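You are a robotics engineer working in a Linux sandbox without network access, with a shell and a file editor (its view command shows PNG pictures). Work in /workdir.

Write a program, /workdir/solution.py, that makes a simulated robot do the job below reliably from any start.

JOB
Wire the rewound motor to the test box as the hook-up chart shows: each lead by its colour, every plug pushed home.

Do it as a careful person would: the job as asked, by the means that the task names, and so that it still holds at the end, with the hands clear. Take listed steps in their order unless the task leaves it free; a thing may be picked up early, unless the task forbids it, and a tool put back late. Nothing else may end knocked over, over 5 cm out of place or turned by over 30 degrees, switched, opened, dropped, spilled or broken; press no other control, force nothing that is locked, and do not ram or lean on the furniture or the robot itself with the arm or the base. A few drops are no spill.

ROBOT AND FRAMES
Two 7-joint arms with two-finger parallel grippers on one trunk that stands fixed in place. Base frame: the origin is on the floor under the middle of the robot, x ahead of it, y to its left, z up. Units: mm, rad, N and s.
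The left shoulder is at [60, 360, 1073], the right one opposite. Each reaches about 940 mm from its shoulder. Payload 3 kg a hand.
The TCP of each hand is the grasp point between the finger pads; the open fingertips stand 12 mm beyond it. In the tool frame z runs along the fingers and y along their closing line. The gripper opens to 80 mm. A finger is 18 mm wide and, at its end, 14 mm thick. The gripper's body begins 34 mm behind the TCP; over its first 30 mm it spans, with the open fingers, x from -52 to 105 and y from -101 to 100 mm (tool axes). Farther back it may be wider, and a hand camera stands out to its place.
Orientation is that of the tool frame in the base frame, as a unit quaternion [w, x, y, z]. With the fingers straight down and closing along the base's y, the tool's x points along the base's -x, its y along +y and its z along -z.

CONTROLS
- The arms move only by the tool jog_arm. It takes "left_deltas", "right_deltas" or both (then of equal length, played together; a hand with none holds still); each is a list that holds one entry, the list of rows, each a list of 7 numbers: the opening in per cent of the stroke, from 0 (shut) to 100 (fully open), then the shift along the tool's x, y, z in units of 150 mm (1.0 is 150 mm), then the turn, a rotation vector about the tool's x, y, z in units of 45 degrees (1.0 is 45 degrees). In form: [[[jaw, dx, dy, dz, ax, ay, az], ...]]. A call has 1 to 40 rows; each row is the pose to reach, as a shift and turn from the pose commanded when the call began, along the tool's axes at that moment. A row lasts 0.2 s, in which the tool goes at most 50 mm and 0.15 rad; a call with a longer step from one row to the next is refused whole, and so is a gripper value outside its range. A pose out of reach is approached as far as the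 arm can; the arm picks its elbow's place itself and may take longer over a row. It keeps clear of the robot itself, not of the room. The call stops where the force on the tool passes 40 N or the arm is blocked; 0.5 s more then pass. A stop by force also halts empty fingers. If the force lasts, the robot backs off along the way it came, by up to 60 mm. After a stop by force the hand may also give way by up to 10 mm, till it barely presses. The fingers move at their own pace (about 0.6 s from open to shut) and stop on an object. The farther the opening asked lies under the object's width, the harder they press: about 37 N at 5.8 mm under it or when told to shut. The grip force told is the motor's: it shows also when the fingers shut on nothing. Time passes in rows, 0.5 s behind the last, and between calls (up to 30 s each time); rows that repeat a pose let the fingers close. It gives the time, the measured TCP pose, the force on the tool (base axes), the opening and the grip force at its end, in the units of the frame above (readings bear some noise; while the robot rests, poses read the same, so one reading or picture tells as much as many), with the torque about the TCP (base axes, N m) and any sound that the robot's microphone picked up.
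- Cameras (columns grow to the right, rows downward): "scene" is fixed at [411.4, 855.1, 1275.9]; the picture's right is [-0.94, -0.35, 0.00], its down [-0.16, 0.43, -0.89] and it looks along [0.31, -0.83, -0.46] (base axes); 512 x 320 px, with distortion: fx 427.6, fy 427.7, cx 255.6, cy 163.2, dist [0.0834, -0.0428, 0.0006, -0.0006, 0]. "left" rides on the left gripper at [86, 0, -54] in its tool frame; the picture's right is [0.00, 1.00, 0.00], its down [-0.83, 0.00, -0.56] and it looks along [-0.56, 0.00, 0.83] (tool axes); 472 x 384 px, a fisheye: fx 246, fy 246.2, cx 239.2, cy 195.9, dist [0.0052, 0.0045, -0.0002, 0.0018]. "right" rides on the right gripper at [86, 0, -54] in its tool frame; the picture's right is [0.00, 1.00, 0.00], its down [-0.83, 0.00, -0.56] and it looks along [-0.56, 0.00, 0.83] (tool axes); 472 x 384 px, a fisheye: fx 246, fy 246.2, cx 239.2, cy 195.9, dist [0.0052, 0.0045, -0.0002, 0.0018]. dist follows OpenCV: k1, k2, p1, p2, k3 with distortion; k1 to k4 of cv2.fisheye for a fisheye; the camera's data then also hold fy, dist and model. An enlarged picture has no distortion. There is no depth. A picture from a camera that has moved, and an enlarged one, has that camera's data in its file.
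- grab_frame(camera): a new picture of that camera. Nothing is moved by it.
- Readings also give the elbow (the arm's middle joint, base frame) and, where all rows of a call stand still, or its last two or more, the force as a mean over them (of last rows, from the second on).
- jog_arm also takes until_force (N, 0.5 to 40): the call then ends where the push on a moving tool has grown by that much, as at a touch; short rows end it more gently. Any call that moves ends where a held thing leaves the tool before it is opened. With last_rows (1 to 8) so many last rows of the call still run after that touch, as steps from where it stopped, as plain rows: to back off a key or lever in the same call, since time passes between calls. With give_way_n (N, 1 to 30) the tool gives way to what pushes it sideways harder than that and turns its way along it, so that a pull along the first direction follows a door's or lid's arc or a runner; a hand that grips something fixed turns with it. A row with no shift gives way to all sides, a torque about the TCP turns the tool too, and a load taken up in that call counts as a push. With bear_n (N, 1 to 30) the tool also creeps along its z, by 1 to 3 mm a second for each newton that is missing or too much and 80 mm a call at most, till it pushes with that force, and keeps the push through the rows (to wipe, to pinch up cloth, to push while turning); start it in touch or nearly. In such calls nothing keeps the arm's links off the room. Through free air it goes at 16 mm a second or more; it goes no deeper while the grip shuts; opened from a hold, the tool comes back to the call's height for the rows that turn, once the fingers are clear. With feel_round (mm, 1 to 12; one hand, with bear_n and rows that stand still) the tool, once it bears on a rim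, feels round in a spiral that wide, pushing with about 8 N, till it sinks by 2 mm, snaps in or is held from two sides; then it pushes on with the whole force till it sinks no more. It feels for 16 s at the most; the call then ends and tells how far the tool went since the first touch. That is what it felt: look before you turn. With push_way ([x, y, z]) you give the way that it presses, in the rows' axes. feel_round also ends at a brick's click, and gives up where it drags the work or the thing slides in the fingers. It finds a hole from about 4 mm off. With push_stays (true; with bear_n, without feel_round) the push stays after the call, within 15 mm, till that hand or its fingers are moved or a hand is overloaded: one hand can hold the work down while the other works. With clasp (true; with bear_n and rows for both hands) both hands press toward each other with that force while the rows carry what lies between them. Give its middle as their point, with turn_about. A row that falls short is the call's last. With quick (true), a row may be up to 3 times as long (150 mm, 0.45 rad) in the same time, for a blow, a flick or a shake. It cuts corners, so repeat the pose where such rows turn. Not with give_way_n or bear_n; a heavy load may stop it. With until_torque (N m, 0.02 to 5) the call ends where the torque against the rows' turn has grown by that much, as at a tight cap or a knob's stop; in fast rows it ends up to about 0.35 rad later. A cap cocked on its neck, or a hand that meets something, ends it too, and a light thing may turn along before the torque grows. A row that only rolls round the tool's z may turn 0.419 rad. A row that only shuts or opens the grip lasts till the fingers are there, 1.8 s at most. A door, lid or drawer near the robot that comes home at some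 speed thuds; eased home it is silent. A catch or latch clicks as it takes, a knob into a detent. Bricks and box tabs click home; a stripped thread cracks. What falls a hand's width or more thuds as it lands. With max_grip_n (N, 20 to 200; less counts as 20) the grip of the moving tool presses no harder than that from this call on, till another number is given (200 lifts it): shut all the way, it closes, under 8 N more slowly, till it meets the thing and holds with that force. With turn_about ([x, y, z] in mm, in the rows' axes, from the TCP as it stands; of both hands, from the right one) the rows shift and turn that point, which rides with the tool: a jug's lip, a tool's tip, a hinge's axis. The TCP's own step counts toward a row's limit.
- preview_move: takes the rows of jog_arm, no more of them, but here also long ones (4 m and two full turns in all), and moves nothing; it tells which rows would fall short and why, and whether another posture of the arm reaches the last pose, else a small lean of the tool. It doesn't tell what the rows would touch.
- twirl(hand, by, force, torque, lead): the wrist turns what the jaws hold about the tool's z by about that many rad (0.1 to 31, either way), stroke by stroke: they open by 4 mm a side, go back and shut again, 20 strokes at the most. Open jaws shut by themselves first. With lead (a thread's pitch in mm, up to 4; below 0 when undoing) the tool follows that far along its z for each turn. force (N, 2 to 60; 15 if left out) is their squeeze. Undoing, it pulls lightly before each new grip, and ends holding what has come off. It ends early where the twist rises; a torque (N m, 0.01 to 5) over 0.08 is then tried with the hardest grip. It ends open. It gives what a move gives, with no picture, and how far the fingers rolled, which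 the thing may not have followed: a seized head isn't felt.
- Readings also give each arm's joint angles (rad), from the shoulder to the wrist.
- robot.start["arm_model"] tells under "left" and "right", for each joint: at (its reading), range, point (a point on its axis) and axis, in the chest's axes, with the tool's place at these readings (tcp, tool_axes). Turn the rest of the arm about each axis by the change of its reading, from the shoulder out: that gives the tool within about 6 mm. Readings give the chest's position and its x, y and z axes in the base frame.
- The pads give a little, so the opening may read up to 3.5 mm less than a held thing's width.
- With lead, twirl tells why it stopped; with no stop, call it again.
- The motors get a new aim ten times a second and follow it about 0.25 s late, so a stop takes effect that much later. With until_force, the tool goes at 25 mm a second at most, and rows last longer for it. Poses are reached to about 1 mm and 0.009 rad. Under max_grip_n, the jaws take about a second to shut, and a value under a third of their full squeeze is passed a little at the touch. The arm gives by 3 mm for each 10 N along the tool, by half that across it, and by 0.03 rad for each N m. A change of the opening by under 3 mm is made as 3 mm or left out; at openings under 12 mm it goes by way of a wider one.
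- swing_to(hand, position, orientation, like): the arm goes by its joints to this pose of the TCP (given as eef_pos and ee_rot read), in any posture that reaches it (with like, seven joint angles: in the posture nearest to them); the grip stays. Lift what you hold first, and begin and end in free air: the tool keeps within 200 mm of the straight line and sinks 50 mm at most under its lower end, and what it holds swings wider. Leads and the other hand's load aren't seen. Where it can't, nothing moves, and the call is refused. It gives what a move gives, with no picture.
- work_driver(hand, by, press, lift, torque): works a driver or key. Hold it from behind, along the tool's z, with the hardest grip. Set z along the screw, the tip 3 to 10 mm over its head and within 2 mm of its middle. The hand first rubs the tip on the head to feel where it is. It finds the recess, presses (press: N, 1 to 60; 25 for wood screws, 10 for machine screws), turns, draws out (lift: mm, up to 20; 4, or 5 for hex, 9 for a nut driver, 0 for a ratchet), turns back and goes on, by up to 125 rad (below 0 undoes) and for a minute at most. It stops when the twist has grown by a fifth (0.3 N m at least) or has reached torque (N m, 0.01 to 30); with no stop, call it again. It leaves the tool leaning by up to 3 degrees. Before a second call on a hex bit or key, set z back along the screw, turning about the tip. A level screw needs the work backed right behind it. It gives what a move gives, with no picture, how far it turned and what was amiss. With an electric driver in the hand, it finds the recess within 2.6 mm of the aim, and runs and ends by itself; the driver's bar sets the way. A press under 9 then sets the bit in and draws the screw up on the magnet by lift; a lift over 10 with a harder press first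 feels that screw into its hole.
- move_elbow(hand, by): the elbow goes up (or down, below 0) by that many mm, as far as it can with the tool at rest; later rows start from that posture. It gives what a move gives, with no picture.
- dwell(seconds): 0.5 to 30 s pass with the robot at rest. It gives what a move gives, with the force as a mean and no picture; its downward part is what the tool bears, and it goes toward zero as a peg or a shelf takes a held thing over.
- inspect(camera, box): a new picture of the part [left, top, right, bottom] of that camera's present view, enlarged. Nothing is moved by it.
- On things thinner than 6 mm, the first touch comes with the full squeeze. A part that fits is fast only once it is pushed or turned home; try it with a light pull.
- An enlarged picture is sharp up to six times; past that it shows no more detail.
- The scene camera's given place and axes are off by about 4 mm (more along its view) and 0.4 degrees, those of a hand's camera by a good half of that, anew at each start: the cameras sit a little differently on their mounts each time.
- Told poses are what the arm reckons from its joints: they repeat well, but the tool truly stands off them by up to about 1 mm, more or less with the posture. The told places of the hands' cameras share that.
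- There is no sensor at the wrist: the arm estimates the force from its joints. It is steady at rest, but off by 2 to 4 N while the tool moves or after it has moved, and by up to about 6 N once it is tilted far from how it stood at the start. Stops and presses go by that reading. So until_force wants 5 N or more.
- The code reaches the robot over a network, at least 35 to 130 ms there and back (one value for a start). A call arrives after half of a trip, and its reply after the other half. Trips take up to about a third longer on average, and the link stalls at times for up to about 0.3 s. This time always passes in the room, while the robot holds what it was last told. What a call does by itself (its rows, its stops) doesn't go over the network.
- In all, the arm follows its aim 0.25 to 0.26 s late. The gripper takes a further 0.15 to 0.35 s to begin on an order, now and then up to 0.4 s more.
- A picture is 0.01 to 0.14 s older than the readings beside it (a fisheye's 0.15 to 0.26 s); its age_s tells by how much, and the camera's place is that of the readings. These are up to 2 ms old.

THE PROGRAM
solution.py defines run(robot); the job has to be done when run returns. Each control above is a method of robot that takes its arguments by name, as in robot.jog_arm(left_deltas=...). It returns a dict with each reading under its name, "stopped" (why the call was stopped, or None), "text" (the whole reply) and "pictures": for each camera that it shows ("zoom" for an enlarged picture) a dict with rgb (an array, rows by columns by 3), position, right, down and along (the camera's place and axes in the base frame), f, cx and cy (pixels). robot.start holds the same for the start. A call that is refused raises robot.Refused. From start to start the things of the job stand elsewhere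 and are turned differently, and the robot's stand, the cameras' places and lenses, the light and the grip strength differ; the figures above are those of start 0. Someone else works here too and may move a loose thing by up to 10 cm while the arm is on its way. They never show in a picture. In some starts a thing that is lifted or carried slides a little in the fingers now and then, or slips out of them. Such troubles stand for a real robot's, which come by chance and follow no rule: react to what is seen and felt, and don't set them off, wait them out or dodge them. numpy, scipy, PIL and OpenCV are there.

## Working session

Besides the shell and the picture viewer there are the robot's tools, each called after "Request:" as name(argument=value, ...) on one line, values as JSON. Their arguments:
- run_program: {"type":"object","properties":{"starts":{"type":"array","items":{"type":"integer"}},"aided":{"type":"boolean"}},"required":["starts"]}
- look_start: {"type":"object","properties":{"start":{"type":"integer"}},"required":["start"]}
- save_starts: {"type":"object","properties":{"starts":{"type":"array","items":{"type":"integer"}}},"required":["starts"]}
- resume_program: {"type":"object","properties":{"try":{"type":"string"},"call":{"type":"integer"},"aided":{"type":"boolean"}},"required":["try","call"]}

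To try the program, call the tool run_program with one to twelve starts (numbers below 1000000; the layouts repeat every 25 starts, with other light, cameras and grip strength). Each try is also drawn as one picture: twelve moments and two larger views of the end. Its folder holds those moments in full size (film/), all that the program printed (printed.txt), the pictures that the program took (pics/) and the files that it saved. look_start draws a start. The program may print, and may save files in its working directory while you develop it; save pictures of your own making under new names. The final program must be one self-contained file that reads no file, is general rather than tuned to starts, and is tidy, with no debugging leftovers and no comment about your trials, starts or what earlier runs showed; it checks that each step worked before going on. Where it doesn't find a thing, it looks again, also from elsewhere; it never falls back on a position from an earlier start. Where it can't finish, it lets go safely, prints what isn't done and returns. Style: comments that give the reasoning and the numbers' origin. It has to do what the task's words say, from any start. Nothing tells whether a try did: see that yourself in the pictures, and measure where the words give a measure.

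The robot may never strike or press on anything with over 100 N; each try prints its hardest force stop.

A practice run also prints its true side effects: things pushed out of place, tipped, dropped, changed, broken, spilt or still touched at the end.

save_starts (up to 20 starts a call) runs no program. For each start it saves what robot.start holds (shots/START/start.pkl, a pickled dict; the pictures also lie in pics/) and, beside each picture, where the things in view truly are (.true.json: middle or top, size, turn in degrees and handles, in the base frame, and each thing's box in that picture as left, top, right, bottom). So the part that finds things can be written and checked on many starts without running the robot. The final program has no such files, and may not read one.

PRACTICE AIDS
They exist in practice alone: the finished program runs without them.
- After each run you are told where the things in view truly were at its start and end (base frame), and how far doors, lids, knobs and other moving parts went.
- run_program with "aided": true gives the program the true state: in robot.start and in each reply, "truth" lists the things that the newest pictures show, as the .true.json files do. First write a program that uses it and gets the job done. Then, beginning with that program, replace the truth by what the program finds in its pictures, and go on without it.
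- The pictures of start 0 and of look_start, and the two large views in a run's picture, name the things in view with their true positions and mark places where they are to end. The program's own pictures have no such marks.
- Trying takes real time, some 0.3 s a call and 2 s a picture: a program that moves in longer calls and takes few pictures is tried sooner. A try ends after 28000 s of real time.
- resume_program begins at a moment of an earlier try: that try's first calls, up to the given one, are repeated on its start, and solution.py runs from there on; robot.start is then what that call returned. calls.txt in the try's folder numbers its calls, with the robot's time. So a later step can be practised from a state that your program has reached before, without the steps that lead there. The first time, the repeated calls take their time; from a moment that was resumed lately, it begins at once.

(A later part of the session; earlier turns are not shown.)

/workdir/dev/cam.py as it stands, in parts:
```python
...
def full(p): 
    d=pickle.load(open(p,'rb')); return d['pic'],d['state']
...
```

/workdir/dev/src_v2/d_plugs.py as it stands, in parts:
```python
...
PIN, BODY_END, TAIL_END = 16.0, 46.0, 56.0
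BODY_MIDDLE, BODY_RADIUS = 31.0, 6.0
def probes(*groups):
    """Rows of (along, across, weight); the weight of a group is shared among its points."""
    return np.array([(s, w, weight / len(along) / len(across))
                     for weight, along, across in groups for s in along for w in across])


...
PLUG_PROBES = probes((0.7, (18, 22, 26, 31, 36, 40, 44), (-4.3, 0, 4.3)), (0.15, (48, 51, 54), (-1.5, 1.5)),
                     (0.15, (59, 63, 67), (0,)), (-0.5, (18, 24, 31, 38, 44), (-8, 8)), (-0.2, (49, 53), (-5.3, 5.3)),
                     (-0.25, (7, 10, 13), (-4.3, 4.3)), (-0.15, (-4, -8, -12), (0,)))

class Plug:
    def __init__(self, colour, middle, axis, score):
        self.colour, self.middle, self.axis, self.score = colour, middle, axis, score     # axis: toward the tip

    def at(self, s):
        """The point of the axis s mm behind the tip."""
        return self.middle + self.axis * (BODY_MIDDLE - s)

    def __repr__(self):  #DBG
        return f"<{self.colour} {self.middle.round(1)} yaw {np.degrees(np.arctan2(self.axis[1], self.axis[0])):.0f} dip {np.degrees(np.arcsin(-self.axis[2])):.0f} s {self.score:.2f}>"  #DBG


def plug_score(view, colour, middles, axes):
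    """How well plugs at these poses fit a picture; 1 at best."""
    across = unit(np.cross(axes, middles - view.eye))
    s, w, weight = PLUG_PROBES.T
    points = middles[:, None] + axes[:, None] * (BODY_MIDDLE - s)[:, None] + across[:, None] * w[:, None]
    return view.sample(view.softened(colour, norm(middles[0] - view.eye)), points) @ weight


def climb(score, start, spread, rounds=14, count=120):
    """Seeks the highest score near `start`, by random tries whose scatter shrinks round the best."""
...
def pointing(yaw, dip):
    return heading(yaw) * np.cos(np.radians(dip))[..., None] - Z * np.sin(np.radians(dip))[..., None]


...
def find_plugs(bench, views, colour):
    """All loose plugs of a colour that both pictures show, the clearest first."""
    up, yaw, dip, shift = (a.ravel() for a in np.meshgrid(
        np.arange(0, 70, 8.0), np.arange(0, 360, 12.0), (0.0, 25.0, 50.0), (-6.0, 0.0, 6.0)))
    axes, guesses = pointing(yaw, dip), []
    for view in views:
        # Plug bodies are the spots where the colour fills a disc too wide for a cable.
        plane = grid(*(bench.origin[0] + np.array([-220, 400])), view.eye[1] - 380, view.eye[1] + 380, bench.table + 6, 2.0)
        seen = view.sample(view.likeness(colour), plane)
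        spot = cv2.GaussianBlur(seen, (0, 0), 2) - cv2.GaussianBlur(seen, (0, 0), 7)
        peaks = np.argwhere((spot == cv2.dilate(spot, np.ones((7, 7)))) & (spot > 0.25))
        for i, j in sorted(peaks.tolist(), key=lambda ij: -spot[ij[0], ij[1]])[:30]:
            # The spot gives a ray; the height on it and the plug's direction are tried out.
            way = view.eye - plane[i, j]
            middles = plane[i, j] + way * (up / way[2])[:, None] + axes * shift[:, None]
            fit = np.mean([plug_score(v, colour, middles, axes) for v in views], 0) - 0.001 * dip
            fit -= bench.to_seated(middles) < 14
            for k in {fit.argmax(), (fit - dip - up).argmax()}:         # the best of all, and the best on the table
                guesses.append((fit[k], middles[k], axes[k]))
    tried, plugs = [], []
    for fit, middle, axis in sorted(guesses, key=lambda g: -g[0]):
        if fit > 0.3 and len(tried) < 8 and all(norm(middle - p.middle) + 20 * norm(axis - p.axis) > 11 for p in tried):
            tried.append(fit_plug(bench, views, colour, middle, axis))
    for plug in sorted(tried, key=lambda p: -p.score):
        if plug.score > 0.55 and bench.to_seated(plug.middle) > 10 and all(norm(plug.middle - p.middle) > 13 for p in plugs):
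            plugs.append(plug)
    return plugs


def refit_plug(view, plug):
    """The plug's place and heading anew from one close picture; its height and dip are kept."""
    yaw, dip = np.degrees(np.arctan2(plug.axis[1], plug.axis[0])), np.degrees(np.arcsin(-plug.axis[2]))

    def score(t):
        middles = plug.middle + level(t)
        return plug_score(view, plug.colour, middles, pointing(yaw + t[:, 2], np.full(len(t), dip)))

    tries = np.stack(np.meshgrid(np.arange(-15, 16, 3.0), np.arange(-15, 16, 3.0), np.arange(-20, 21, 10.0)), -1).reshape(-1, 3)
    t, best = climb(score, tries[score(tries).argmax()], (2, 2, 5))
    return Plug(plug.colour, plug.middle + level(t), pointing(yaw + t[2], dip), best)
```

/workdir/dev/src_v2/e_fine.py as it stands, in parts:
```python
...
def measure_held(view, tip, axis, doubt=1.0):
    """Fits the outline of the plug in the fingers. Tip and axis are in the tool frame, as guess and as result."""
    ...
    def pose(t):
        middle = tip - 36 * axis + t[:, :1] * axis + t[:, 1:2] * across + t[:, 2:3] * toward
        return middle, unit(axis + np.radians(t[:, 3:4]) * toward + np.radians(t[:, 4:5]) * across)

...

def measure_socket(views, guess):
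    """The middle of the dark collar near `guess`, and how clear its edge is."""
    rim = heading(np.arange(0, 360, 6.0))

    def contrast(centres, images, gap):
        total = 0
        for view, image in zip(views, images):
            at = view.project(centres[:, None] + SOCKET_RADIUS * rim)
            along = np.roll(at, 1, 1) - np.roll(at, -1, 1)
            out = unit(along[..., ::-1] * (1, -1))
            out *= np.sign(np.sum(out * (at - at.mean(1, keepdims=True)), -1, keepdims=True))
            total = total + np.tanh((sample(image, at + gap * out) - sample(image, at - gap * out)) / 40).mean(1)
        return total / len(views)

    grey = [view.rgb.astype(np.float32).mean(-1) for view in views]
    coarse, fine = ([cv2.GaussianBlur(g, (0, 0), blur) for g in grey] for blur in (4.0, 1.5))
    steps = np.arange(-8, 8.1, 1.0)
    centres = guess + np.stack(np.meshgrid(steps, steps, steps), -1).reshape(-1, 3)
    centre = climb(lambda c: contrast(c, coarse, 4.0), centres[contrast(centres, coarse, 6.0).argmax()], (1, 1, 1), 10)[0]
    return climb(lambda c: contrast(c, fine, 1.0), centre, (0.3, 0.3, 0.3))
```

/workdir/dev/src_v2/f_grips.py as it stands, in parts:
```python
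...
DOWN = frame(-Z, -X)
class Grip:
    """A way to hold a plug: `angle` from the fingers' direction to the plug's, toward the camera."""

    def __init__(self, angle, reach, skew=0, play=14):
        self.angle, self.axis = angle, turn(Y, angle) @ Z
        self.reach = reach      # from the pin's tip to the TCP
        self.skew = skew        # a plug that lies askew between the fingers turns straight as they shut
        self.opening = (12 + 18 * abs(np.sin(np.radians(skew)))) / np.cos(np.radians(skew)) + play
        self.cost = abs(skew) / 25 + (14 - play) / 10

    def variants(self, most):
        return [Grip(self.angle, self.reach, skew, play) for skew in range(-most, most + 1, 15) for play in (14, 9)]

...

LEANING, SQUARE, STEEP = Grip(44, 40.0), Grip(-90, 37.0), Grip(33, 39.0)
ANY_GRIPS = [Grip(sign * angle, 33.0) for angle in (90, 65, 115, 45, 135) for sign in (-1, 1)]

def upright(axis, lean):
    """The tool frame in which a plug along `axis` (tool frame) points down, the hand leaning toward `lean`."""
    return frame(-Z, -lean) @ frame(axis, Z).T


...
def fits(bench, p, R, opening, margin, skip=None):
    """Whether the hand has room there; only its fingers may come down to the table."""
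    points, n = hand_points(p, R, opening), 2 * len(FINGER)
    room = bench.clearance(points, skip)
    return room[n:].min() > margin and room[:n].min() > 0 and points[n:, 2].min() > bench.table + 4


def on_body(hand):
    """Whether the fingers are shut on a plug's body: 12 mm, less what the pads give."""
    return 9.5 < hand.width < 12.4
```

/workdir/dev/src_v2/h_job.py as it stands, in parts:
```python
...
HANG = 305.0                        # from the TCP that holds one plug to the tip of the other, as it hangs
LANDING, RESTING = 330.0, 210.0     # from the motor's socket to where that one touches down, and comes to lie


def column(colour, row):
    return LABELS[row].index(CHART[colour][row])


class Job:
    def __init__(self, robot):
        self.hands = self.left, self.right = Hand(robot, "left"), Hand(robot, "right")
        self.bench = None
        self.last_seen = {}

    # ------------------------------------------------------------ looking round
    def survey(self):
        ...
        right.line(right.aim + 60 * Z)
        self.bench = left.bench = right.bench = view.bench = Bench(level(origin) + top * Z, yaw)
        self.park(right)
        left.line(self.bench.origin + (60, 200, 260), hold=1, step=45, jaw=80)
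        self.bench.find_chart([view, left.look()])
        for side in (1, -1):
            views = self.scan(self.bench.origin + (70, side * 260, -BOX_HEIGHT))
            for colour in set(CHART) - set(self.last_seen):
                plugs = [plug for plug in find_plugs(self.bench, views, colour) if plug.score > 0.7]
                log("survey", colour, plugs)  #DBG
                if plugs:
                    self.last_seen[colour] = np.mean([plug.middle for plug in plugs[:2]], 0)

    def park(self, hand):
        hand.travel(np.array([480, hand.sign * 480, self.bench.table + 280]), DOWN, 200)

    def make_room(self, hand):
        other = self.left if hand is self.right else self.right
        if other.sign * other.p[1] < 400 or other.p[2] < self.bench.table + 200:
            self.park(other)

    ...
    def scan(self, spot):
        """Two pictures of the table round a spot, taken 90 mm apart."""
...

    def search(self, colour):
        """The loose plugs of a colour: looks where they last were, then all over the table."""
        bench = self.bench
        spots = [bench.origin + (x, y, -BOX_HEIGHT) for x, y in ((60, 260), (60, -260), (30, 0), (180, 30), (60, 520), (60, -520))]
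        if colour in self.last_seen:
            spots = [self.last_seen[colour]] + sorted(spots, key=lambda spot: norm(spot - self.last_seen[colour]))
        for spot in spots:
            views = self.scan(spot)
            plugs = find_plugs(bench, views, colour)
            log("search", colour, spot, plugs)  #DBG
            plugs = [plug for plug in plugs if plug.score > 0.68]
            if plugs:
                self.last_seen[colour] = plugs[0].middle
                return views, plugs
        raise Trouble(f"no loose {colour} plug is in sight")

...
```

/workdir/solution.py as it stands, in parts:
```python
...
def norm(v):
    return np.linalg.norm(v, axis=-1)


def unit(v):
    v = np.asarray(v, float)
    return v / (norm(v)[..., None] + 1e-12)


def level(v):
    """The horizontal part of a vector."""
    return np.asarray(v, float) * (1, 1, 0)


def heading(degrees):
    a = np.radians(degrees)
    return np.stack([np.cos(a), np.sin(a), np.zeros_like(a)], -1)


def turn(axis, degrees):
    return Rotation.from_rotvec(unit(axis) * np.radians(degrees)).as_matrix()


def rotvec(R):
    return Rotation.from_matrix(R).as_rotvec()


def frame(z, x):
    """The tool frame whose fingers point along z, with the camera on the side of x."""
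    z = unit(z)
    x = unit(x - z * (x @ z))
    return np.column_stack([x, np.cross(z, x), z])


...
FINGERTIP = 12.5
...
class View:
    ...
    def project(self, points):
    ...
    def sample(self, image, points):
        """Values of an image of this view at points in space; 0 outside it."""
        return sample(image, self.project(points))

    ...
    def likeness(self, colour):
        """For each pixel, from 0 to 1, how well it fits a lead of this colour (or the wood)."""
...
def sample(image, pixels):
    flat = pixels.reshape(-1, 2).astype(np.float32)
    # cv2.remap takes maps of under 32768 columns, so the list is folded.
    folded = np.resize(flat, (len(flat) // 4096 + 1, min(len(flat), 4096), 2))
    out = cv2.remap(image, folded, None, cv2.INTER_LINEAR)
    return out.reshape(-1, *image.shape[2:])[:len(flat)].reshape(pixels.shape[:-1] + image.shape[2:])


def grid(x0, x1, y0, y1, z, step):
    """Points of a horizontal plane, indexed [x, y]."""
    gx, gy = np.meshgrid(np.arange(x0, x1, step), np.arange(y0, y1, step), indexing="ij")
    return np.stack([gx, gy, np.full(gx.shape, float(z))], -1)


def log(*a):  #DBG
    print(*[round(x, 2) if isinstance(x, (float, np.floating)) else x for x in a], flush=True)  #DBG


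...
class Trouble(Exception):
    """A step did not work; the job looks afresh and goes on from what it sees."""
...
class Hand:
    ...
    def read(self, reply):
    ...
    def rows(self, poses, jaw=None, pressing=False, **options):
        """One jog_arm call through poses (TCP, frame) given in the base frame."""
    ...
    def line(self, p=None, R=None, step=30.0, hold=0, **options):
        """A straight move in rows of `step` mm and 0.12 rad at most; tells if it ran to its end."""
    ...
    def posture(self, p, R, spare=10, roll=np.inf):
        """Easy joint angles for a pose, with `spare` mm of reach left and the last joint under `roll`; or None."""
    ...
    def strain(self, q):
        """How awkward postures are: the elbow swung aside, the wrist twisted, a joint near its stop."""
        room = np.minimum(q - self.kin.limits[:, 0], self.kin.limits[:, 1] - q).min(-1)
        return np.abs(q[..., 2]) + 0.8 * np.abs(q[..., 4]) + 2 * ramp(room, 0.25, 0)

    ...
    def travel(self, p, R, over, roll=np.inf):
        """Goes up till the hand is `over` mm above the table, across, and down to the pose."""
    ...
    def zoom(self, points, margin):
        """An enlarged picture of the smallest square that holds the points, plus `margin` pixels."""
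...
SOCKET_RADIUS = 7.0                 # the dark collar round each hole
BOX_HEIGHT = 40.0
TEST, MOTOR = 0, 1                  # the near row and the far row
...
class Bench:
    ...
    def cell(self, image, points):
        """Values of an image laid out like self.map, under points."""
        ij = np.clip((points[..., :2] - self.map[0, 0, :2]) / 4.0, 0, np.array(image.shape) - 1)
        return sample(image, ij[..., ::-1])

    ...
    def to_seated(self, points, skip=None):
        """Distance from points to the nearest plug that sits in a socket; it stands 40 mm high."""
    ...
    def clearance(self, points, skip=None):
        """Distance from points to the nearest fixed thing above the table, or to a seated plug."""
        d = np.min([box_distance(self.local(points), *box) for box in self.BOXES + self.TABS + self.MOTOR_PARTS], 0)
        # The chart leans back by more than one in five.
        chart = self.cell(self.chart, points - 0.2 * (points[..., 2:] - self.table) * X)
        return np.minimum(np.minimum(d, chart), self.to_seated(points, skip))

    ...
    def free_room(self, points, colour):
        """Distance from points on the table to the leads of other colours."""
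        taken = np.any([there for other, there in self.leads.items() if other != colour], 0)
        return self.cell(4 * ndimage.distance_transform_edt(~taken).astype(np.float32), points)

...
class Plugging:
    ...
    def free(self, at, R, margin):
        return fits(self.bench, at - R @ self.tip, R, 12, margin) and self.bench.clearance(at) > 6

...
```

```bash
cd /workdir/dev; python3 - <<'E'
def sub(f, a, b, n=1):
    t=open(f).read()
    assert t.count(a)>=1, (f,a)
    open(f,'w').write(t.replace(a,b) if n==0 else t.replace(a,b,n))

# --- plugs and cable stretches
sub('src/d_plugs.py','''

class Plug:
    def __init__(self, colour, middle, axis, score):
        self.colour, self.middle, self.axis, self.score = colour, middle, axis, score     # axis: toward the tip
''','''CABLE_PROBES = probes((1.0, np.linspace(19, 43, 7), (-0.7, 0.7)), (-1.0, (19, 25, 31, 37, 43), (-6, 6)))


class Plug:
    """A loose plug; or, with the cable's probes, a stretch of cable to be taken like one."""

    def __init__(self, colour, middle, axis, score=1.0, probes=PLUG_PROBES):
        self.colour, self.middle, self.axis = colour, middle, axis      # axis: toward the tip
        self.score, self.probes = score, probes
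''')
sub('src/d_plugs.py','''def plug_score(view, colour, middles, axes):''','''def plug_score(view, colour, middles, axes, probes=PLUG_PROBES):''')
sub('src/d_plugs.py','''    s, w, weight = PLUG_PROBES.T''','''    s, w, weight = probes.T''')
sub('src/d_plugs.py','''            fit -= bench.to_seated(middles) < 14
''','''            fit -= (bench.to_seated(middles) < 14) | (bench.cell(bench.chart, middles) < 0)
''')
t=open('src/d_plugs.py').read()
i=t.index('def refit_plug')
t=t[:i]+'''def find_cable(bench, views, colour):
    """Straight stretches of a colour's cable that lie flat on the table or on a box, the clearest first."""
    points = grid(*(bench.origin[0] + np.array([-150, 330])), views[0].eye[1] - 330, views[0].eye[1] + 330, 0, 2.0).reshape(-1, 3)
    points[:, 2] = bench.floor(points) + 2
    points = points[np.min([view.sample(view.likeness(colour), points) for view in views], 0) > 0.5]
    points = points[bench.clearance(points) > 1]
    stretches = []
    if len(points):
        middles, axes = np.repeat(points, 18, 0), np.tile(heading(np.arange(0, 180, 10.0)), (len(points), 1))
        fit = np.min([plug_score(view, colour, middles, axes, CABLE_PROBES) for view in views], 0)
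        for k in np.argsort(-fit)[:np.sum(fit > 0.4)]:
            if len(stretches) < 12 and all(norm(middles[k] - other.middle) > 30 for other in stretches):
                stretches.append(Plug(colour, middles[k], axes[k], fit[k], CABLE_PROBES))
    return stretches


def refit_plug(view, plug):
    """The plug's place and heading anew from one close picture; its height and dip are kept."""
    yaw, dip = np.degrees(np.arctan2(plug.axis[1], plug.axis[0])), np.degrees(np.arcsin(-plug.axis[2]))

    def score(t):
        fit = plug_score(view, plug.colour, plug.middle + level(t), pointing(yaw + t[:, 2], np.full(len(t), dip)), plug.probes)
        return fit - 0.003 * norm(level(t))     # a cable fits as well anywhere along it

    tries = np.stack(np.meshgrid(np.arange(-15, 16, 3.0), np.arange(-15, 16, 3.0), np.arange(-20, 21, 10.0)), -1).reshape(-1, 3)
    t, best = climb(score, tries[score(tries).argmax()], (2, 2, 5))
    return Plug(plug.colour, plug.middle + level(t), pointing(yaw + t[2], dip), best, plug.probes)
'''
open('src/d_plugs.py','w').write(t)

# --- socket from one picture
t=open('src/e_fine.py').read()
i=t.index('def measure_socket')
t=t[:i]+'''def measure_socket(view, guess):
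    """The middle of the dark collar near `guess`, and how clear its edge is."""
    rim = heading(np.arange(0, 360, 6.0))

    def contrast(centres, image, gap):
        at = view.project(centres[:, None] + SOCKET_RADIUS * rim)
        along = np.roll(at, 1, 1) - np.roll(at, -1, 1)
        out = unit(along[..., ::-1] * (1, -1))
        out *= np.sign(np.sum(out * (at - at.mean(1, keepdims=True)), -1, keepdims=True))
        return np.tanh((sample(image, at + gap * out) - sample(image, at - gap * out)) / 40).mean(1)

    coarse, fine = (cv2.GaussianBlur(view.rgb.astype(np.float32).mean(-1), (0, 0), blur) for blur in (4.0, 1.5))
    steps = np.arange(-8, 8.1, 1.0)
    centres = guess + np.stack(np.meshgrid(steps, steps, steps), -1).reshape(-1, 3)
    centre = climb(lambda c: contrast(c, coarse, 4.0), centres[contrast(centres, coarse, 6.0).argmax()], (1, 1, 1), 10)[0]
    return climb(lambda c: contrast(c, fine, 1.0), centre, (0.3, 0.3, 0.3), 20)
'''
open('src/e_fine.py','w').write(t)

# --- grips
sub('src/f_grips.py','''    def __init__(self, angle, reach, skew=0, play=14):
        self.angle, self.axis = angle, turn(Y, angle) @ Z
        self.reach = reach      # from the pin's tip to the TCP
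''','''    def __init__(self, angle, reach, roll=np.inf, skew=0, play=14):
        self.angle, self.axis = angle, turn(Y, angle) @ Z
        self.reach = reach      # from the pin's tip to the TCP
        self.roll = roll        # the arm's last joint stays under this
''')
sub('src/f_grips.py','''Grip(self.angle, self.reach, skew, play)''','''Grip(self.angle, self.reach, self.roll, skew, play)''')
sub('src/f_grips.py','''LEANING, SQUARE, STEEP = Grip(44, 40.0), Grip(-90, 37.0), Grip(33, 39.0)
''','''# From the upper end of the last joint's range, the way to the test box would wind the cable round the hand.
LEANING, SQUARE, STEEP = Grip(44, 40.0), Grip(-90, 37.0, roll=0.3), Grip(33, 39.0)
''')
E
cat > src/g_insert.py <<'E'


# ---------------------------------------------------------------- from the fingers into a socket

# Where to try (along the view, across it). A pin finds its hole from 0.8 mm off, and the
# pictures leave more doubt along the view.
POKES = [(0, 0), (-1.15, 0), (1.15, 0), (-0.6, 1), (0.6, -1), (-0.6, -1), (0.6, 1), (-2.3, 0), (2.3, 0)]
GIVE = 0.62         # mm that the outstretched arm yields for each newton


class Plugging:
    """A hand that holds a plug, and the socket that the plug belongs in."""

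    def __init__(self, hand, row, col, lean, tip, axis):
        self.hand, self.bench = hand, hand.bench
        self.row, self.col, self.socket = row, col, hand.bench.socket(row, col)
        self.lean, self.side = lean, np.cross(Z, lean)
        self.tip, self.axis = tip, axis         # of the plug, in the tool frame
        self.hole, self.rest_force = self.socket, hand.force
        self.last_pose = None

    def pin(self):
        return self.hand.p + self.hand.R @ self.tip

    def depth(self):
        return self.hole[2] - self.pin()[2]

    def rel(self, p):  #DBG
        return np.array([p @ self.lean, p @ self.side, p[2]])  #DBG

    def see_plug(self, doubt):
        hand = self.hand
        if not on_body(hand):
            raise Trouble("the plug has slipped in the fingers")
        view = hand.zoom(hand.p + np.array([self.tip + 6 * self.axis, self.tip - 60 * self.axis]) @ hand.R.T, 12)
        self.tip, self.axis, _ = measure_held(view, self.tip, self.axis, doubt)

    def free_height(self, start, end, R):
        """The lowest height, from that of `end` up, at which the pin can go level from `start` to `end`."""
        way = end + np.linspace(0, 1, 12)[:, None] * level(start - end)
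        for rise in (0, 15, 30, 45, 60):
            if all(fits(self.bench, at - R @ self.tip, R, 12, 3) and self.bench.clearance(at) > 6 for at in way + rise * Z):
                break
        return end[2] + rise

    def glide(self, target, R):
        hand = self.hand
        start = hand.aim + hand.aim_R @ self.tip
        z = self.free_height(start, target, R) if norm(level(target - start)) > 12 else target[2]
        for at in (level(start) + max(z, start[2]) * Z, level(target) + z * Z, target):
            p = at - R @ self.tip
            if norm(p - hand.aim) > 0.1 and not hand.line(p, R, hold=2 * (norm(at - target) < 0.1)):
                raise Trouble("the hand was stopped on its way to the socket")

    def locate_hole(self, side):
        """Finds the hole as the camera that sees the plug sees it, so that the camera's own errors cancel."""
        hand = self.hand
        R = upright(self.axis, self.lean)
        # Under a square grip the plug itself hides the hole from lower down.
        self.glide(self.socket + (14 if self.row == MOTOR else 28) * Z, R)
        self.rest_force = hand.force
        view = hand.zoom(self.socket, 39)
        hole, clear = measure_socket(view, self.socket)
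        # The picture gives the direction to the hole well, but not its distance. The pin, set
        # on the collar beside the hole, gives the height at which that direction meets the box.
        beside = level(hole + 4.5 * side * self.side) - R @ self.tip
        hand.line(beside + (self.socket[2] + 8) * Z)
        if hand.line(beside + (self.socket[2] - 9) * Z, step=1, until_force=6):
            raise Trouble("the pin did not meet the box")
        before = self.pin()  #DBG
        self.see_plug(1.0)
        ray = hole - view.eye
        self.hole = hole + ray * (self.pin()[2] - hole[2]) / ray[2]
        self.sized = hole  #DBG
        log("   hole", self.rel(hole - self.socket), "touch", self.rel(self.hole - hole), "tip moved", self.rel(self.pin() - before), "clear", clear, "tilt", self.rel(R @ self.axis))  #DBG
        hand.line(level(hand.aim) + (hand.p[2] + 4) * Z, R)

    def find_hole(self):
        hand, R = self.hand, upright(self.axis, self.lean)
        top = 0
        for deep, side in POKES:
            spot = self.hole + deep * self.lean + side * self.side - R @ self.tip
            hand.rows([(level(hand.aim) + (spot[2] + 4) * Z, R)] + [(spot + h * Z, R) for h in (4, 3, 2, 1, 0, -1, -2.5, -4, -5.5)], pressing=True)
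            if hand.stopped:
                break
            # Each miss may shift the plug a little in the pads, so a hit is told from the miss before.
            if self.depth() > top + 2.0:
                log("   poke", deep, side, self.rel(self.pin() - self.hole), self.rel(hand.force - self.rest_force))  #DBG
                # The pin slides in freely for about 9 mm.
                hand.line(spot - 10 * Z, step=1.5, pressing=True)
                return True
            top = np.clip(self.depth(), 0, top + 0.4)
            log("    miss", self.rel(self.pin() - self.hole), self.rel(hand.force - self.rest_force))  #DBG
        hand.line(level(hand.aim) + (hand.p[2] + 8) * Z)
        return False

    def steepen(self):
        """Turns the hand up round the plug, which the hole keeps upright: else the camera would meet the test box."""
        hand = self.hand
        angle = np.degrees(np.arctan2(self.axis[0], self.axis[2])) - STEEP.angle
        if angle > 2:
            pin = self.pin()
            pads = hand.p + hand.R @ ((self.tip - 34 * self.axis) * (1, 0, 1))
            turns = [turn(self.side, -a) for a in np.linspace(0, angle, 5)[1:]]
            hand.rows([(pads + T @ (hand.aim - pads), T @ hand.aim_R) for T in turns], pressing=True)
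            self.tip, self.axis = (pin - hand.p) @ hand.R, STEEP.axis

    def press(self, stages, sound="snap"):
        """Pushes with each (force, sway) in turn, till the sound is heard. Below 0 the force pulls."""
        hand = self.hand
        # Pushed up, the arm yields outward too, by a fifth as much; the push leans against that.
        way = 0.2 * unit(level(hand.kin.shoulder - hand.p)) - Z
        for force, sway in stages:
            if sound in hand.heard or not -4 < self.depth() < PIN + 4:
                break
            move = GIVE * (force - (hand.force - self.rest_force)[2]) * way
            places = [hand.aim + move * s for s in np.linspace(0.2, 1, 5)]
            # A pin that stands a little aslant jams. Swayed to and fro it passes through upright, and goes on.
            places += [places[-1] + sway * (np.sin(a) * self.lean + 0.3 * np.sin(2 * a) * self.side)
                       for a in np.linspace(0, 2 * np.pi, 17)[1:] if sway]
            hand.rows([(p, hand.aim_R) for p in places], pressing=True)
            log("   press", force, sway, self.rel(self.pin() - self.hole), self.rel(hand.force - self.rest_force), hand.width)  #DBG
            if hand.stopped:
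                break
        return sound in hand.heard

    def let_go(self):
        hand = self.hand
        hand.aim = hand.p
        hand.line(hold=1, pressing=True)
        hand.grip(20)

    def press_on_shoulder(self):
        """For a fit that is tighter than the pads hold: they take the tail and bear on the body's rear face."""
        hand = self.hand
        self.let_go()
        R = hand.aim_R
        low = np.array([9.0, 0, FINGERTIP]) if self.row == MOTOR else np.array([-9.0, 0, self.tip[2]])
        stem = level(hand.p + hand.R @ (self.tip * (1, 0, 1))) + self.hole[2] * Z
        hand.line(stem + (BODY_END + 1) * Z - R @ low, hold=1)
        hand.grip(7)
        if hand.line(hand.aim - (PIN + 4) * Z, step=1, until_force=6):
            return False
        hand.grip(0)
        self.tip = low + (-BODY_END * Z) @ R
        return self.press([(16, 3), (20, 6), (24, 8), (28, 4), (32, 4), (32, 8)])

    def run(self):
        hand = self.hand
        hand.heard = ""
        for side in (1, -1, 1):
            self.see_plug(1.5)
            self.locate_hole(side)
            if self.find_hole():
                break
        else:
            raise Trouble("the pin did not find the hole")
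        if self.row == MOTOR:
            self.steepen()
        home = self.press([(14, 0), (18, 0), (20, 1), (22, 2), (24, 3), (26, 4), (26, 5)])
        log("   DATA", hand.side, self.row, "sized", self.rel(self.pin() - self.sized), "touch", self.rel(self.pin() - self.hole))  #DBG
        self.last_pose = hand.p + (self.depth() - PIN) * Z, hand.aim_R, self.tip
        if not (home or self.press_on_shoulder()):
            raise Trouble("the plug did not snap home")
        self.bench.plugged[self.row, self.col] = True
        self.let_go()
        hand.line(hand.aim - 45 * hand.aim_R[:, 2], step=5, until_force=14)

    def undo(self):
        """Takes the seated plug as it was last held, and pulls it out."""
        hand = self.hand
        p, R, self.tip = self.last_pose
        hand.jaw = 20
        hand.travel(p - 45 * R[:, 2], R, 170)
        hand.line(p + 2 * R[:, 2], step=4, until_force=10)
        self.rest_force, hand.heard = hand.force, ""
        hand.grip(0)
        self.tip = (self.hole - PIN * Z - hand.p) @ hand.R
        if not (on_body(hand) and self.press([(-12, 0), (-17, 1), (-21, 2), (-25, 3), (-28, 4)], "pop")):
            self.let_go()
            hand.line(hand.aim - 45 * R[:, 2], step=5, until_force=14)
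            raise Trouble("the plug would not come out again")
        self.bench.plugged[self.row, self.col] = False
E
python3 - <<'E'
t=open('/workdir/dev/src/h_job.py').read()
t=t.replace('''LANDING, RESTING = 330.0, 210.0     # from the motor's socket to where that one touches down, and comes to lie
''','''LANDING, RESTING = 350.0, 210.0     # from the motor's socket to where that one touches down, and comes to lie
''')
t=t.replace('''        self.last_seen = {}
''','''        self.last_seen = {}         # by colour: where a loose plug lay
        self.pluggings = {}         # by colour and row: how the plug was put in
        self.misses = []            # picks that failed: the plug's place and the tool's frame
        self.lanes = []             # the ways in which leads were trailed: colour and direction
        self.taken = None           # the hand that took something last, and its pose then
''')
i=t.index('    def search(')
t=t[:i]+'''    def search(self, colour, find):
        """Looks for a colour where it was last seen, then all over the table. Gives the pictures and what was found."""
        bench = self.bench
        spots = [bench.origin + (x, y, -BOX_HEIGHT) for x, y in ((60, 260), (60, -260), (30, 0), (180, 30), (60, 520), (60, -520))]
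        if colour in self.last_seen:
            spots = [self.last_seen[colour]] + sorted(spots, key=lambda spot: norm(spot - self.last_seen[colour]))
        for spot in spots:
            if self.within_reach_of_cable(colour, spot):
                views = self.scan(spot)
                found = [plug for plug in find(bench, views, colour) if self.within_reach_of_cable(colour, plug.middle)] if views else []
                log("search", colour, spot, found)  #DBG
                if found:
                    self.last_seen[colour] = found[0].middle
                    return views, found
        return [], []

    def within_reach_of_cable(self, colour, point):
        return all(norm(point - self.bench.socket(row, column(colour, row))) < 340 for row in (TEST, MOTOR) if self.seated(colour, row))

    def seated(self, colour, row):
        return self.bench.plugged[row, column(colour, row)]

    # ------------------------------------------------------------ planning

    def reaches(self, hand, plug, grip):
        """The posture in which the hand takes a plug so, if there is one and the way down to it is free."""
        p, R = grip.pose(plug, self.bench.floor(plug.middle))
        if all(fits(self.bench, p + rise * Z, R, grip.opening, 4) for rise in (0, 25, 50)):
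            if hand.posture(p + 90 * Z, R, roll=grip.roll) is not None:
                return hand.posture(p, R, roll=grip.roll)

    def choose_grip(self, hands, plugs, grips, views):
        """The plainest way to take one of the plugs, with nothing else under the fingers: hand, plug and grip."""
        def cost(plug, grip):
            p, R = grip.pose(plug, self.bench.floor(plug.middle))
            swept = np.array([(x, side * y, FINGERTIP - 2) for x in (-8, -4, 0, 4, 8) for side in (-1, 1)
                              for y in np.linspace(9, grip.opening / 2 + 13, 7)])
            bare = np.max([view.sample(view.likeness("wood"), p + swept @ R.T) for view in views], 0)
            tried = sum(1 + 2 * (norm(rotvec(R.T @ R_then)) < 0.1) for at, R_then in self.misses if norm(at - plug.middle) < 12)
            return grip.cost + 12 * (1 - bare.mean()) + 1 - abs(R[2, 2]) + 5 * (1 - plug.score) + tried

        best, choice = np.inf, None
        for least, plug, grip in sorted(((cost(p, g), p, g) for p in plugs for g in grips), key=lambda option: option[0]):
            for hand in hands:
                q = self.reaches(hand, plug, grip) if least < best - 0.3 else None
                if q is not None and least + 0.5 * hand.strain(q) < best:
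                    best, choice = least + 0.5 * hand.strain(q), (hand, plug, grip)
        return choice

    def plan_lean(self, hand, grip, row, col):
        """Which way the hand leans while it plugs in: toward the robot, and to its shoulder if it must."""
        socket = self.bench.socket(row, col)
        for yaw in ((19, 10, 0, 30, 40) if row == MOTOR else (0, 10, 19)):
            lean = heading(180 - hand.sign * yaw)
            R = upright(grip.axis, lean)
            p = socket + (grip.reach - 6) * Z + 9 * lean
            if fits(self.bench, p, R, 12, 0, (row, col)) and hand.posture(p, R, spare=25) is not None:
                return lean

    def resting_places(self, colour, side):
        """Places for a lead's second plug while its first is in the motor's socket; the best first."""
        bench = self.bench
        ways = heading(side * np.arange(80, 136, 5.0))
        foot = level(bench.socket(MOTOR, column(colour, MOTOR))) + (bench.table + BODY_RADIUS) * Z
        spots, lanes = foot + RESTING * ways, foot + ways[:, None] * np.linspace(RESTING - 30, LANDING, 6)[:, None]
        worth = np.minimum(bench.free_room(spots, colour), 45) + 1.5 * np.minimum(bench.clearance(spots), 70)
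        worth += 0.4 * np.minimum(bench.free_room(lanes, colour), 35).mean(1) - 100 * norm(ways - heading(side * 115.0))
        worth -= sum(40 * (norm(ways - way) < 0.15) for lead, way in self.lanes if lead == colour)
        return [Plug(colour, spots[k], ways[k]) for k in np.argsort(-worth)]

    def open_places(self, colour, near):
        """Places in the open for a plug of a lead that is loose at both ends; roomy and near ones first."""
        bench = self.bench
        spots = (bench.origin + grid(-90, 151, -460, 461, BODY_RADIUS - BOX_HEIGHT, 30.0)).reshape(-1, 3)
        room = np.minimum(bench.free_room(spots, colour), bench.clearance(spots) - 20)
        order = np.argsort(0.05 * norm(spots - near) - np.minimum(room, 65))
        return [Plug(colour, spots[k], heading(yaw)) for k in order[:60] if room[k] > 35 for yaw in (-90.0, 90.0, 0.0)]

    # ------------------------------------------------------------ picking and putting down

    def pick(self, hand, plug, grip, firmly=False):
        """Takes a loose plug. Gives its tip and axis in the tool frame."""
        floor = self.bench.floor(plug.middle)
        p, R = grip.pose(plug, floor)
        log("   pick", hand.side, plug, grip)  #DBG
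        self.misses.append((plug.middle, R))
        self.make_room(hand)
        hand.jaw = grip.opening
        hand.travel(p + 50 * Z, R, 200, grip.roll)
        for k in range(3):
            seen = refit_plug(hand.zoom([plug.at(-15), plug.at(75)], 15), plug)
            log("   close", seen)  #DBG
            if seen.score < (0.45 if k else 0.6):
                raise Trouble(f"the {plug.colour} plug is not where it was seen")
            moved, plug = norm(seen.middle - plug.middle), seen
            p, R = grip.pose(plug, floor)
            hand.line(p + 14 * Z, R, hold=1)
            if moved < 3 and k > 0:
                break
        # The fingertips go down onto the table. The force is only an estimate, so one stop may be a false one.
        hand.line(p - 1.5 * Z, step=4, until_force=8) or hand.p[2] < p[2] + 1 or hand.line(p - 1.5 * Z, step=2, until_force=8)
        if hand.p[2] > p[2] + (2.5 if firmly else 6):
            raise Trouble(f"something lies under the fingers beside the {plug.colour} plug")
        hand.grip(0)
        log("   gripped", hand.width, "z", hand.p[2] - p[2], hand.q)  #DBG
        if not (on_body(hand) if plug.probes is PLUG_PROBES else 1 < hand.width < 5):
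            hand.grip(grip.opening)
            raise Trouble(f"the fingers did not close on the {plug.colour} lead alone")
        self.misses.pop()
        self.taken = hand, p, R, grip
        axis = unit(plug.axis @ hand.R * (1, 0, 1)) if grip.skew == 0 else grip.axis
        tip = ((plug.at(grip.reach) - hand.p) @ hand.R + grip.reach * axis) * (1, 0, 1)
        log("   prior", tip, axis)  #DBG
        return tip, axis

    def put_down(self, hand, p, R, grip):
        hand.travel(p + 20 * Z, R, 110, grip.roll)
        hand.line(p + 1.5 * Z, step=4, until_force=8)
        hand.grip(24)

    def recover(self):
        """After a step that failed: what a hand holds goes back to where it lay."""
        for hand in self.hands:
            if hand.jaw == 0:
                try:
                    if hand.width > 1 and self.taken and self.taken[0] is hand:
                        self.put_down(*self.taken)
                except Trouble as trouble:
                    print(f"Could not lay the lead back: {trouble}.")
                hand.grip(24)

    def trail(self, plugging, colour):
        """Carries the first plug to the motor's box so that the second comes to lie where it can be taken."""
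        hand, bench = plugging.hand, self.bench
        places = self.resting_places(colour, hand.sign)
        place = next((place for place in places if any(self.reaches(hand, place, grip) is not None for grip in SQUARE.variants(30)[::2])), places[0])
        self.last_seen[colour] = place.middle
        self.lanes.append((colour, place.axis))
        # The cable leaves the hand on its far side, and hangs about 40 mm beyond the TCP.
        landing = level(plugging.socket) + LANDING * place.axis - 40 * X + bench.table * Z
        hand.travel(landing + (HANG + 30) * Z, DOWN, HANG + 17)
        # Let down slowly, the swinging plug first touches at the middle of its swing, and stays there.
        # Then it is tipped over, and dragged the last way, which lines it up. The lower the hand
        # stays, the farther from the boxes the plug is left.
        R = upright(plugging.axis, plugging.lean)
        low = plugging.free_height(plugging.socket + 150 * place.axis, plugging.socket + (20 + 20 * int(abs(plugging.col - 2.5))) * Z, R)
        end = level(plugging.socket) + low * Z - R @ plugging.tip
        log("   rest", place, "low", low - bench.origin[2])  #DBG
        for p, R_there, step in ((landing + (HANG - 30) * Z - 20 * place.axis, DOWN, 3), (end + 170 * place.axis, R, 18), (end, R, 15)):
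            if not hand.line(p, R_there, step):
                raise Trouble(f"the hand was stopped as it carried the {colour} lead")
        log("   trailed", hand.p - end, hand.q)  #DBG

    # ------------------------------------------------------------ the steps for one lead

    def plug_in(self, hand, plug, grip, row, lean):
        plugging = Plugging(hand, row, column(plug.colour, row), lean, *self.pick(hand, plug, grip, firmly=True))
        self.pluggings[plug.colour, row] = plugging, self.taken
        if row == MOTOR:
            self.trail(plugging, plug.colour)
        else:
            R = upright(plugging.axis, lean)
            hand.travel(plugging.socket + 70 * Z - 15 * X - R @ plugging.tip, R, 110)
        plugging.run()

    def lay_again(self, colour):
        """The second plug lies out of reach: the first comes out again, and the lead is trailed another way."""
        log("   lay again", colour)  #DBG
        plugging, taken = self.pluggings[colour, MOTOR]
        self.make_room(plugging.hand)
        plugging.undo()
        self.taken = taken
        self.trail(plugging, colour)
        plugging.run()

    def fetch_by_cable(self, colour):
        """Neither plug can be taken: the lead is lifted by its cable and drawn out beside the boxes."""
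        bench = self.bench
        views, stretches = self.search(colour, find_cable)
        stretches += [Plug(colour, s.middle, -s.axis, s.score, s.probes) for s in stretches]
        choice = stretches and self.choose_grip(self.hands, stretches, [g for a in (90, 65, 45) for g in Grip(a, BODY_MIDDLE).variants(30)[1::2]], views)
        if not choice:
            raise Trouble(f"no part of the {colour} lead is within reach")
        hand = choice[0]
        self.pick(*choice)
        lanes = bench.origin + grid(-60, 101, 200, 451, -BOX_HEIGHT, 20.0) * (1, hand.sign, 1)
        lane = lanes[np.minimum(bench.free_room(lanes, colour), 60).mean(1).argmax()]
        hand.travel(lane[0] + (HANG + 30) * Z, DOWN, HANG + 17)
        hand.line(lane[-4] + 90 * Z, step=12)
        hand.line(lane[-1] + 30 * Z, step=12)
        hand.grip(24)
        self.last_seen[colour] = lane[5]

    def advance(self, colour, start_over=False):
        """Plugs one end of a lead in, or else lays the lead so that this can be done next."""
        row, wanted = (TEST, SQUARE) if self.seated(colour, MOTOR) else (MOTOR, LEANING)
        log("=====", colour, row)  #DBG
        views, plugs = ([], []) if start_over else self.search(colour, find_plugs)
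        leans = {hand: self.plan_lean(hand, wanted, row, column(colour, row)) for hand in self.hands}
        able = [hand for hand in self.hands if leans[hand] is not None]
        if not able:
            raise Trouble(f"no hand gets at the {colour} lead's socket")
        missed = {plug: sum(norm(at - plug.middle) < 12 for at, _ in self.misses) for plug in plugs}
        choice = self.choose_grip(able, [plug for plug in plugs if missed[plug] < 2], wanted.variants(30), views)
        if choice:
            return self.plug_in(*choice, row, leans[choice[0]])
        choice = self.choose_grip(self.hands, [plug for plug in plugs if missed[plug] < 4], [g for grip in ANY_GRIPS for g in grip.variants(45)], views)
        if choice:
            hand, plug, grip = choice
            straight = Grip(grip.angle, grip.reach)
            for place in self.resting_places(colour, hand.sign) if row == TEST else self.open_places(colour, plug.middle):
                if any(self.reaches(h, place, wanted) is not None for h in able) and self.reaches(hand, place, straight) is not None:
                    log("   move to", place)  #DBG
                    self.pick(hand, plug, grip)
                    self.last_seen[colour] = place.middle
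                    return self.put_down(hand, *straight.pose(place, self.bench.table), straight)
        if row == TEST:
            return self.lay_again(colour)
        return self.fetch_by_cable(colour)
'''
t=t.replace("if plug.score > 0.7]","if plug.score > 0.72]")
open('/workdir/dev/src/h_job.py','w').write(t)
t=open('/workdir/dev/src/d_plugs.py').read()
t=t.replace("if plug.score > 0.55 and","if plug.score > 0.66 and")
open('/workdir/dev/src/d_plugs.py','w').write(t)
E
cat > src/z_run.py <<'E'


def run(robot):
    job = Job(robot)
    job.survey()
    # From the middle outward, so that the hand never has to pass low over a seated plug.
    for colour in ("black", "yellow", "red", "white", "green", "blue") * 2:
        for step in range(9):
            if job.seated(colour, MOTOR) and job.seated(colour, TEST):
                break
            try:
                job.advance(colour, start_over=step == 5)
            except (Trouble, robot.Refused) as trouble:
                print(f"TROUBLE {colour}: {trouble}.")
                job.recover()
    job.scan(job.bench.origin + (50, 0, -40))
    job.park(job.left); job.park(job.right)
    log('DONE', job.bench.plugged.sum(), job.bench.plugged.astype(int).tolist())
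E
python3 build.py && python3 -m pyflakes ../solution.py 2>&1 | head
```

```text
1328 lines
python3.13: No module named pyflakes
```

Request:
run_program(starts=[25,28])

```text
start 25: the program ran to its end; ended at 2658 s after 1536 calls; force stops 13, the hardest at 59 N; side effects: none; picture: runs/027_start25/film.png
truly, at the start (base frame, mm): red test lead middle [614.0, 246.0, 722.0]; red plug middle [560.0, 155.0, 726.0], turned -13.0 degrees; red plug middle [602.0, 141.0, 726.0], turned 148.0 degrees; blue test lead middle [604.0, -403.0, 723.0]; blue plug middle [575.0, -302.0, 726.0], turned 173.0 degrees; blue plug middle [619.0, -299.0, 726.0], turned 116.0 degrees; yellow test lead middle [691.0, 325.0, 722.0]; yellow plug middle [654.0, 226.0, 726.0], turned -4.0 degrees; yellow plug middle [698.0, 219.0, 726.0], turned 164.0 degrees; black test lead middle [679.0, -415.0, 723.0]; black plug middle [665.0, -311.0, 726.0], turned 165.0 degrees; black plug middle [709.0, -314.0, 726.0], turned 5.0 degrees; green test lead middle [799.0, 270.0, 722.0]; green plug middle [794.0, 165.0, 726.0], turned 15.0 degrees; green plug middle [838.0, 172.0, 726.0], turned -176.0 degrees; white test lead middle [757.0, -357.0, 723.0]
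truly, at the end (base frame, mm): red test lead middle [733.0, 56.0, 774.0]; red plug middle [762.0, 11.0, 773.0], turned 162.0 degrees; red plug middle [647.0, 50.0, 773.0], turned -53.0 degrees; blue test lead middle [726.0, -70.0, 792.0]; blue plug middle [762.0, -149.0, 773.0], turned 19.0 degrees; blue plug middle [647.0, 10.0, 772.0], turned -77.0 degrees; yellow test lead middle [707.0, -1.0, 802.0]; yellow plug middle [762.0, -70.0, 772.0], turned 26.0 degrees; yellow plug middle [647.0, -29.0, 772.0], turned -157.0 degrees; black test lead middle [716.0, -88.0, 770.0]; black plug middle [686.0, -114.0, 726.0], turned -10.0 degrees; black plug middle [647.0, -70.0, 773.0], turned -160.0 degrees; green test lead middle [726.0, 3.0, 791.0]; green plug middle [763.0, 51.0, 777.0], turned 165.0 degrees; green plug middle [663.0, -60.0, 766.0], turned 90.0 degrees; white test lead middle [729.0, -155.0, 784.0]
w 6 dip 0 s 0.84> <grip -90 skew -15 open 31>
   picture 259 left t 2541.5
   close <green [702.6 -68.2 759.6] yaw 7 dip 0 s 0.78>
   picture 260 left t 2542.8
   close <green [699.1 -66.4 759.6] yaw -1 dip 0 s 0.72>
   picture 261 left t 2544.2
   close <green [698.  -67.8 759.6] yaw 4 dip 0 s 0.80>
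   gripped 11.2 z 1.02 [ 0.58  1.14  0.01  1.05 -0.01  0.95  0.4 ]
   prior [-32.21   0.     4.03] [-1.  0.  0.]
===== green 1
   picture 262 left t 2575.0
   picture 263 left t 2576.7
search green [708.96 179.78 724.6 ] [<green [721.7 182.5 724.6] yaw -87 dip -0 s 0.89>, <green [767.3  54.7 787.5] yaw -53 dip 24 s 0.67>]
   pick left <green [721.7 182.5 724.6] yaw -87 dip -0 s 0.89> <grip 44 skew 0 open 26>
   picture 264 left t 2581.8
   close <green [717.4 182.8 724.6] yaw -86 dip -0 s 0.93>
   picture 265 left t 2583.1
   close <green [716.5 183.9 724.6] yaw -87 dip -0 s 0.93>
   gripped 11.2 z 0.14 [0.01 0.95 0.11 1.6  1.07 0.83 0.84]
   prior [20.81  0.   36.44] [ 0.69 -0.    0.72]
    heard: thud
   stopped left [ 570.9  252.  1058.8] stopped (left hand): the held thing left the tool; the commanded pose is now the measured one [-2.8 -1.5 -1.7]
TROUBLE green: the left arm was stopped on its way.
===== green 1
   picture 266 left t 2603.7
   picture 267 left t 2605.3
search green [615.41 198.34 724.6 ] []
   picture 268 left t 2608.6
   picture 269 left t 2610.2
search green [708.96 209.78 718.6 ] []
   picture 270 right t 2620.1
   picture 271 right t 2621.8
search green [678.96 -50.22 718.6 ] [<green [549.1  -8.5 724.6] yaw -70 dip -0 s 0.94>]
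   pick right <green [549.1  -8.5 724.6] yaw -70 dip -0 s 0.94> <grip 44 skew 30 open 38>
   picture 272 right t 2627.8
   close <green [545.3  -9.8 724.6] yaw -68 dip -0 s 0.91>
   picture 273 right t 2629.1
   close <green [546.2  -9.8 724.6] yaw -68 dip -0 s 0.91>
   stopped right [543.1  -1.4 734.8] stopped in row 4 (right hand): the force on the tool changed by as much as was asked; the commanded pose now lies on the row's line, as far along as the tool got [-1.1 -1.1  1.2]
   gripped 11.2 z 0.14 [ 0.84  0.8  -0.05  1.87 -1.21  0.83 -0.65]
   prior [20.31  0.   35.86] [0.69 0.   0.72]
    heard: thud
   stopped right [ 534.4 -119.8 1057.9] stopped (right hand): the held thing left the tool; the commanded pose is now the measured one [-0.5 -2.8  1.5]
TROUBLE green: the right arm was stopped on its way.
   picture 274 right t 2650.0
   picture 275 right t 2651.6
DONE 10 [[1, 1, 1, 1, 0, 1], [0, 1, 1, 1, 1, 1]]

start 28: the program ran to its end; ended at 1251 s after 723 calls; force stops 1, the hardest at 40 N; side effects: none; picture: runs/027_start28/film.png
truly, at the start (base frame, mm): red test lead middle [635.0, 335.0, 722.0]; red plug middle [575.0, 248.0, 726.0], turned -17.0 degrees; red plug middle [616.0, 231.0, 726.0], turned 145.0 degrees; blue test lead middle [616.0, -315.0, 723.0]; blue plug middle [591.0, -212.0, 726.0], turned 171.0 degrees; blue plug middle [635.0, -211.0, 726.0], turned 114.0 degrees; yellow test lead middle [729.0, 335.0, 724.0]; yellow plug middle [682.0, 239.0, 726.0], turned 164.0 degrees; yellow plug middle [725.0, 232.0, 726.0], turned 164.0 degrees; black test lead middle [715.0, -303.0, 723.0]; black plug middle [679.0, -204.0, 726.0], turned 178.0 degrees; black plug middle [722.0, -197.0, 726.0], turned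 17.0 degrees; green test lead middle [795.0, 345.0, 724.0]; green plug middle [770.0, 247.0, 726.0], turned -2.0 degrees; green plug middle [809.0, 238.0, 726.0], turned -4.0 degrees; white test lead middle [831.0, -344.0, 723.0]
truly, at the end (base frame, mm): red test lead middle [737.0, 105.0, 790.0]; red plug middle [762.0, 60.0, 772.0], turned 163.0 degrees; red plug middle [647.0, 100.0, 773.0], turned -30.0 degrees; blue test lead middle [723.0, -24.0, 825.0]; blue plug middle [762.0, -100.0, 774.0], turned 13.0 degrees; blue plug middle [647.0, 60.0, 772.0], turned -84.0 degrees; yellow test lead middle [708.0, 32.0, 784.0]; yellow plug middle [762.0, -20.0, 772.0], turned 155.0 degrees; yellow plug middle [647.0, 20.0, 773.0], turned -154.0 degrees; black test lead middle [741.0, -31.0, 803.0]; black plug middle [762.0, 20.0, 772.0], turned 10.0 degrees; black plug middle [647.0, -20.0, 773.0], turned -170.0 degrees; green test lead middle [719.0, 27.0, 822.0]; green plug middle [762.0, 100.0, 772.0], turned 166.0 degrees; green plug middle [647.0, -60.0, 772.0], turned -100.0 degrees; white test lead middle [736.0, -104.0, 787.0]
 on the tool changed by as much as was asked; the commanded pose now lies on the row's line, as far along as the tool got [-2.4  1.9  2. ]
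   picture 116 right t 1144.5
   held [ 0.37 -0.01  1.12  0.35 -0.61 -0.  ] fit 6.2 base 2.64 tip [26.06 -1.55 31.43]
   hole [-0.27 -0.34  0.62] touch [-0.75  0.01 -0.22] tip moved [ 1.34  0.38 -0.37] clear 0.44 tilt [ 0.01  0.01 -1.  ]
   poke 0 0 [-0.06  0.33 -4.02] [0.76 0.37 3.3 ]
   stopped right [ 754.3 -102.4  792.9] stopped in row 3 (right hand): the force on the tool passed its limit at 40 N (the readings are from after the stop); the commanded pose is now the measured one [-6.8  2.   5.3]
   press 14 0 [ 1.29  0.33 -7.46] [ 0.6  -0.42 12.  ] 11.3
   press 18 0 [ 1.4   0.35 -7.76] [ 2.27 -0.47 16.8 ] 11.3
   press 20 1 [  2.16   0.38 -10.95] [ 2.15 -0.53 17.8 ] 11.3
    heard: snap
   press 22 2 [  2.68   0.39 -14.45] [ 1.48 -0.3  17.5 ] 11.3
   DATA right 1 sized [  1.93   0.4  -14.67] touch [  2.68   0.39 -14.45]
===== blue 0
   picture 117 right t 1179.5
   picture 118 right t 1181.2
search blue [ 669.58 -292.9   724.7 ] [<blue [ 718.7 -212.1  724.7] yaw -128 dip -0 s 0.88>]
   pick right <blue [ 718.7 -212.1  724.7] yaw -128 dip -0 s 0.88> <grip -90 skew 0 open 26>
   picture 119 right t 1191.3
   close <blue [ 718.7 -211.4  724.7] yaw -127 dip -0 s 0.92>
   picture 120 right t 1192.8
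   close <blue [ 718.4 -211.   724.7] yaw -128 dip -0 s 0.82>
   gripped 11.3 z 0.3 [-0.35  1.1   0.69  1.55 -0.88  0.83 -3.35]
   prior [-36.52   0.     7.83] [-1.  0.  0.]
   picture 121 right t 1210.4
   held [-5.39  0.7   3.98 -0.18 -0.17  0.01] fit 5.73 base 2.38 tip [-31.14  -0.56   3.95]
   picture 122 right t 1212.9
   stopped right [639.3  56.  794.9] stopped in row 8 (right hand): the force on the tool changed by as much as was asked; the commanded pose now lies on the row's line, as far along as the tool got [-6.2  1.1  2. ]
   picture 123 right t 1216.0
   held [-0.81  0.17  1.36  0.07  0.19  0.  ] fit 5.12 base 2.34 tip [-30.34  -0.82   2.54]
   hole [ 0.72 -3.3   6.47] touch [-0.26 -0.02 -0.6 ] tip moved [ 1.41 -0.26  0.8 ] clear 0.6 tilt [ 0. -0. -1.]
   poke 0 0 [-0.18 -0.11 -4.81] [-1.4  0.4  2.5]
   press 14 0 [  0.04   0.14 -13.2 ] [-1.7  0.5  7.1] 11.3
    heard: snap
   press 18 0 [ -0.13  -0.   -16.19] [-2.8  0.8 15.2] 11.3
   DATA right 0 sized [ -0.39  -0.02 -16.79] touch [ -0.13  -0.   -16.19]
   picture 124 right t 1243.7
   picture 125 right t 1245.5
DONE 12 [[1, 1, 1, 1, 1, 1], [1, 1, 1, 1, 1, 1]]
```

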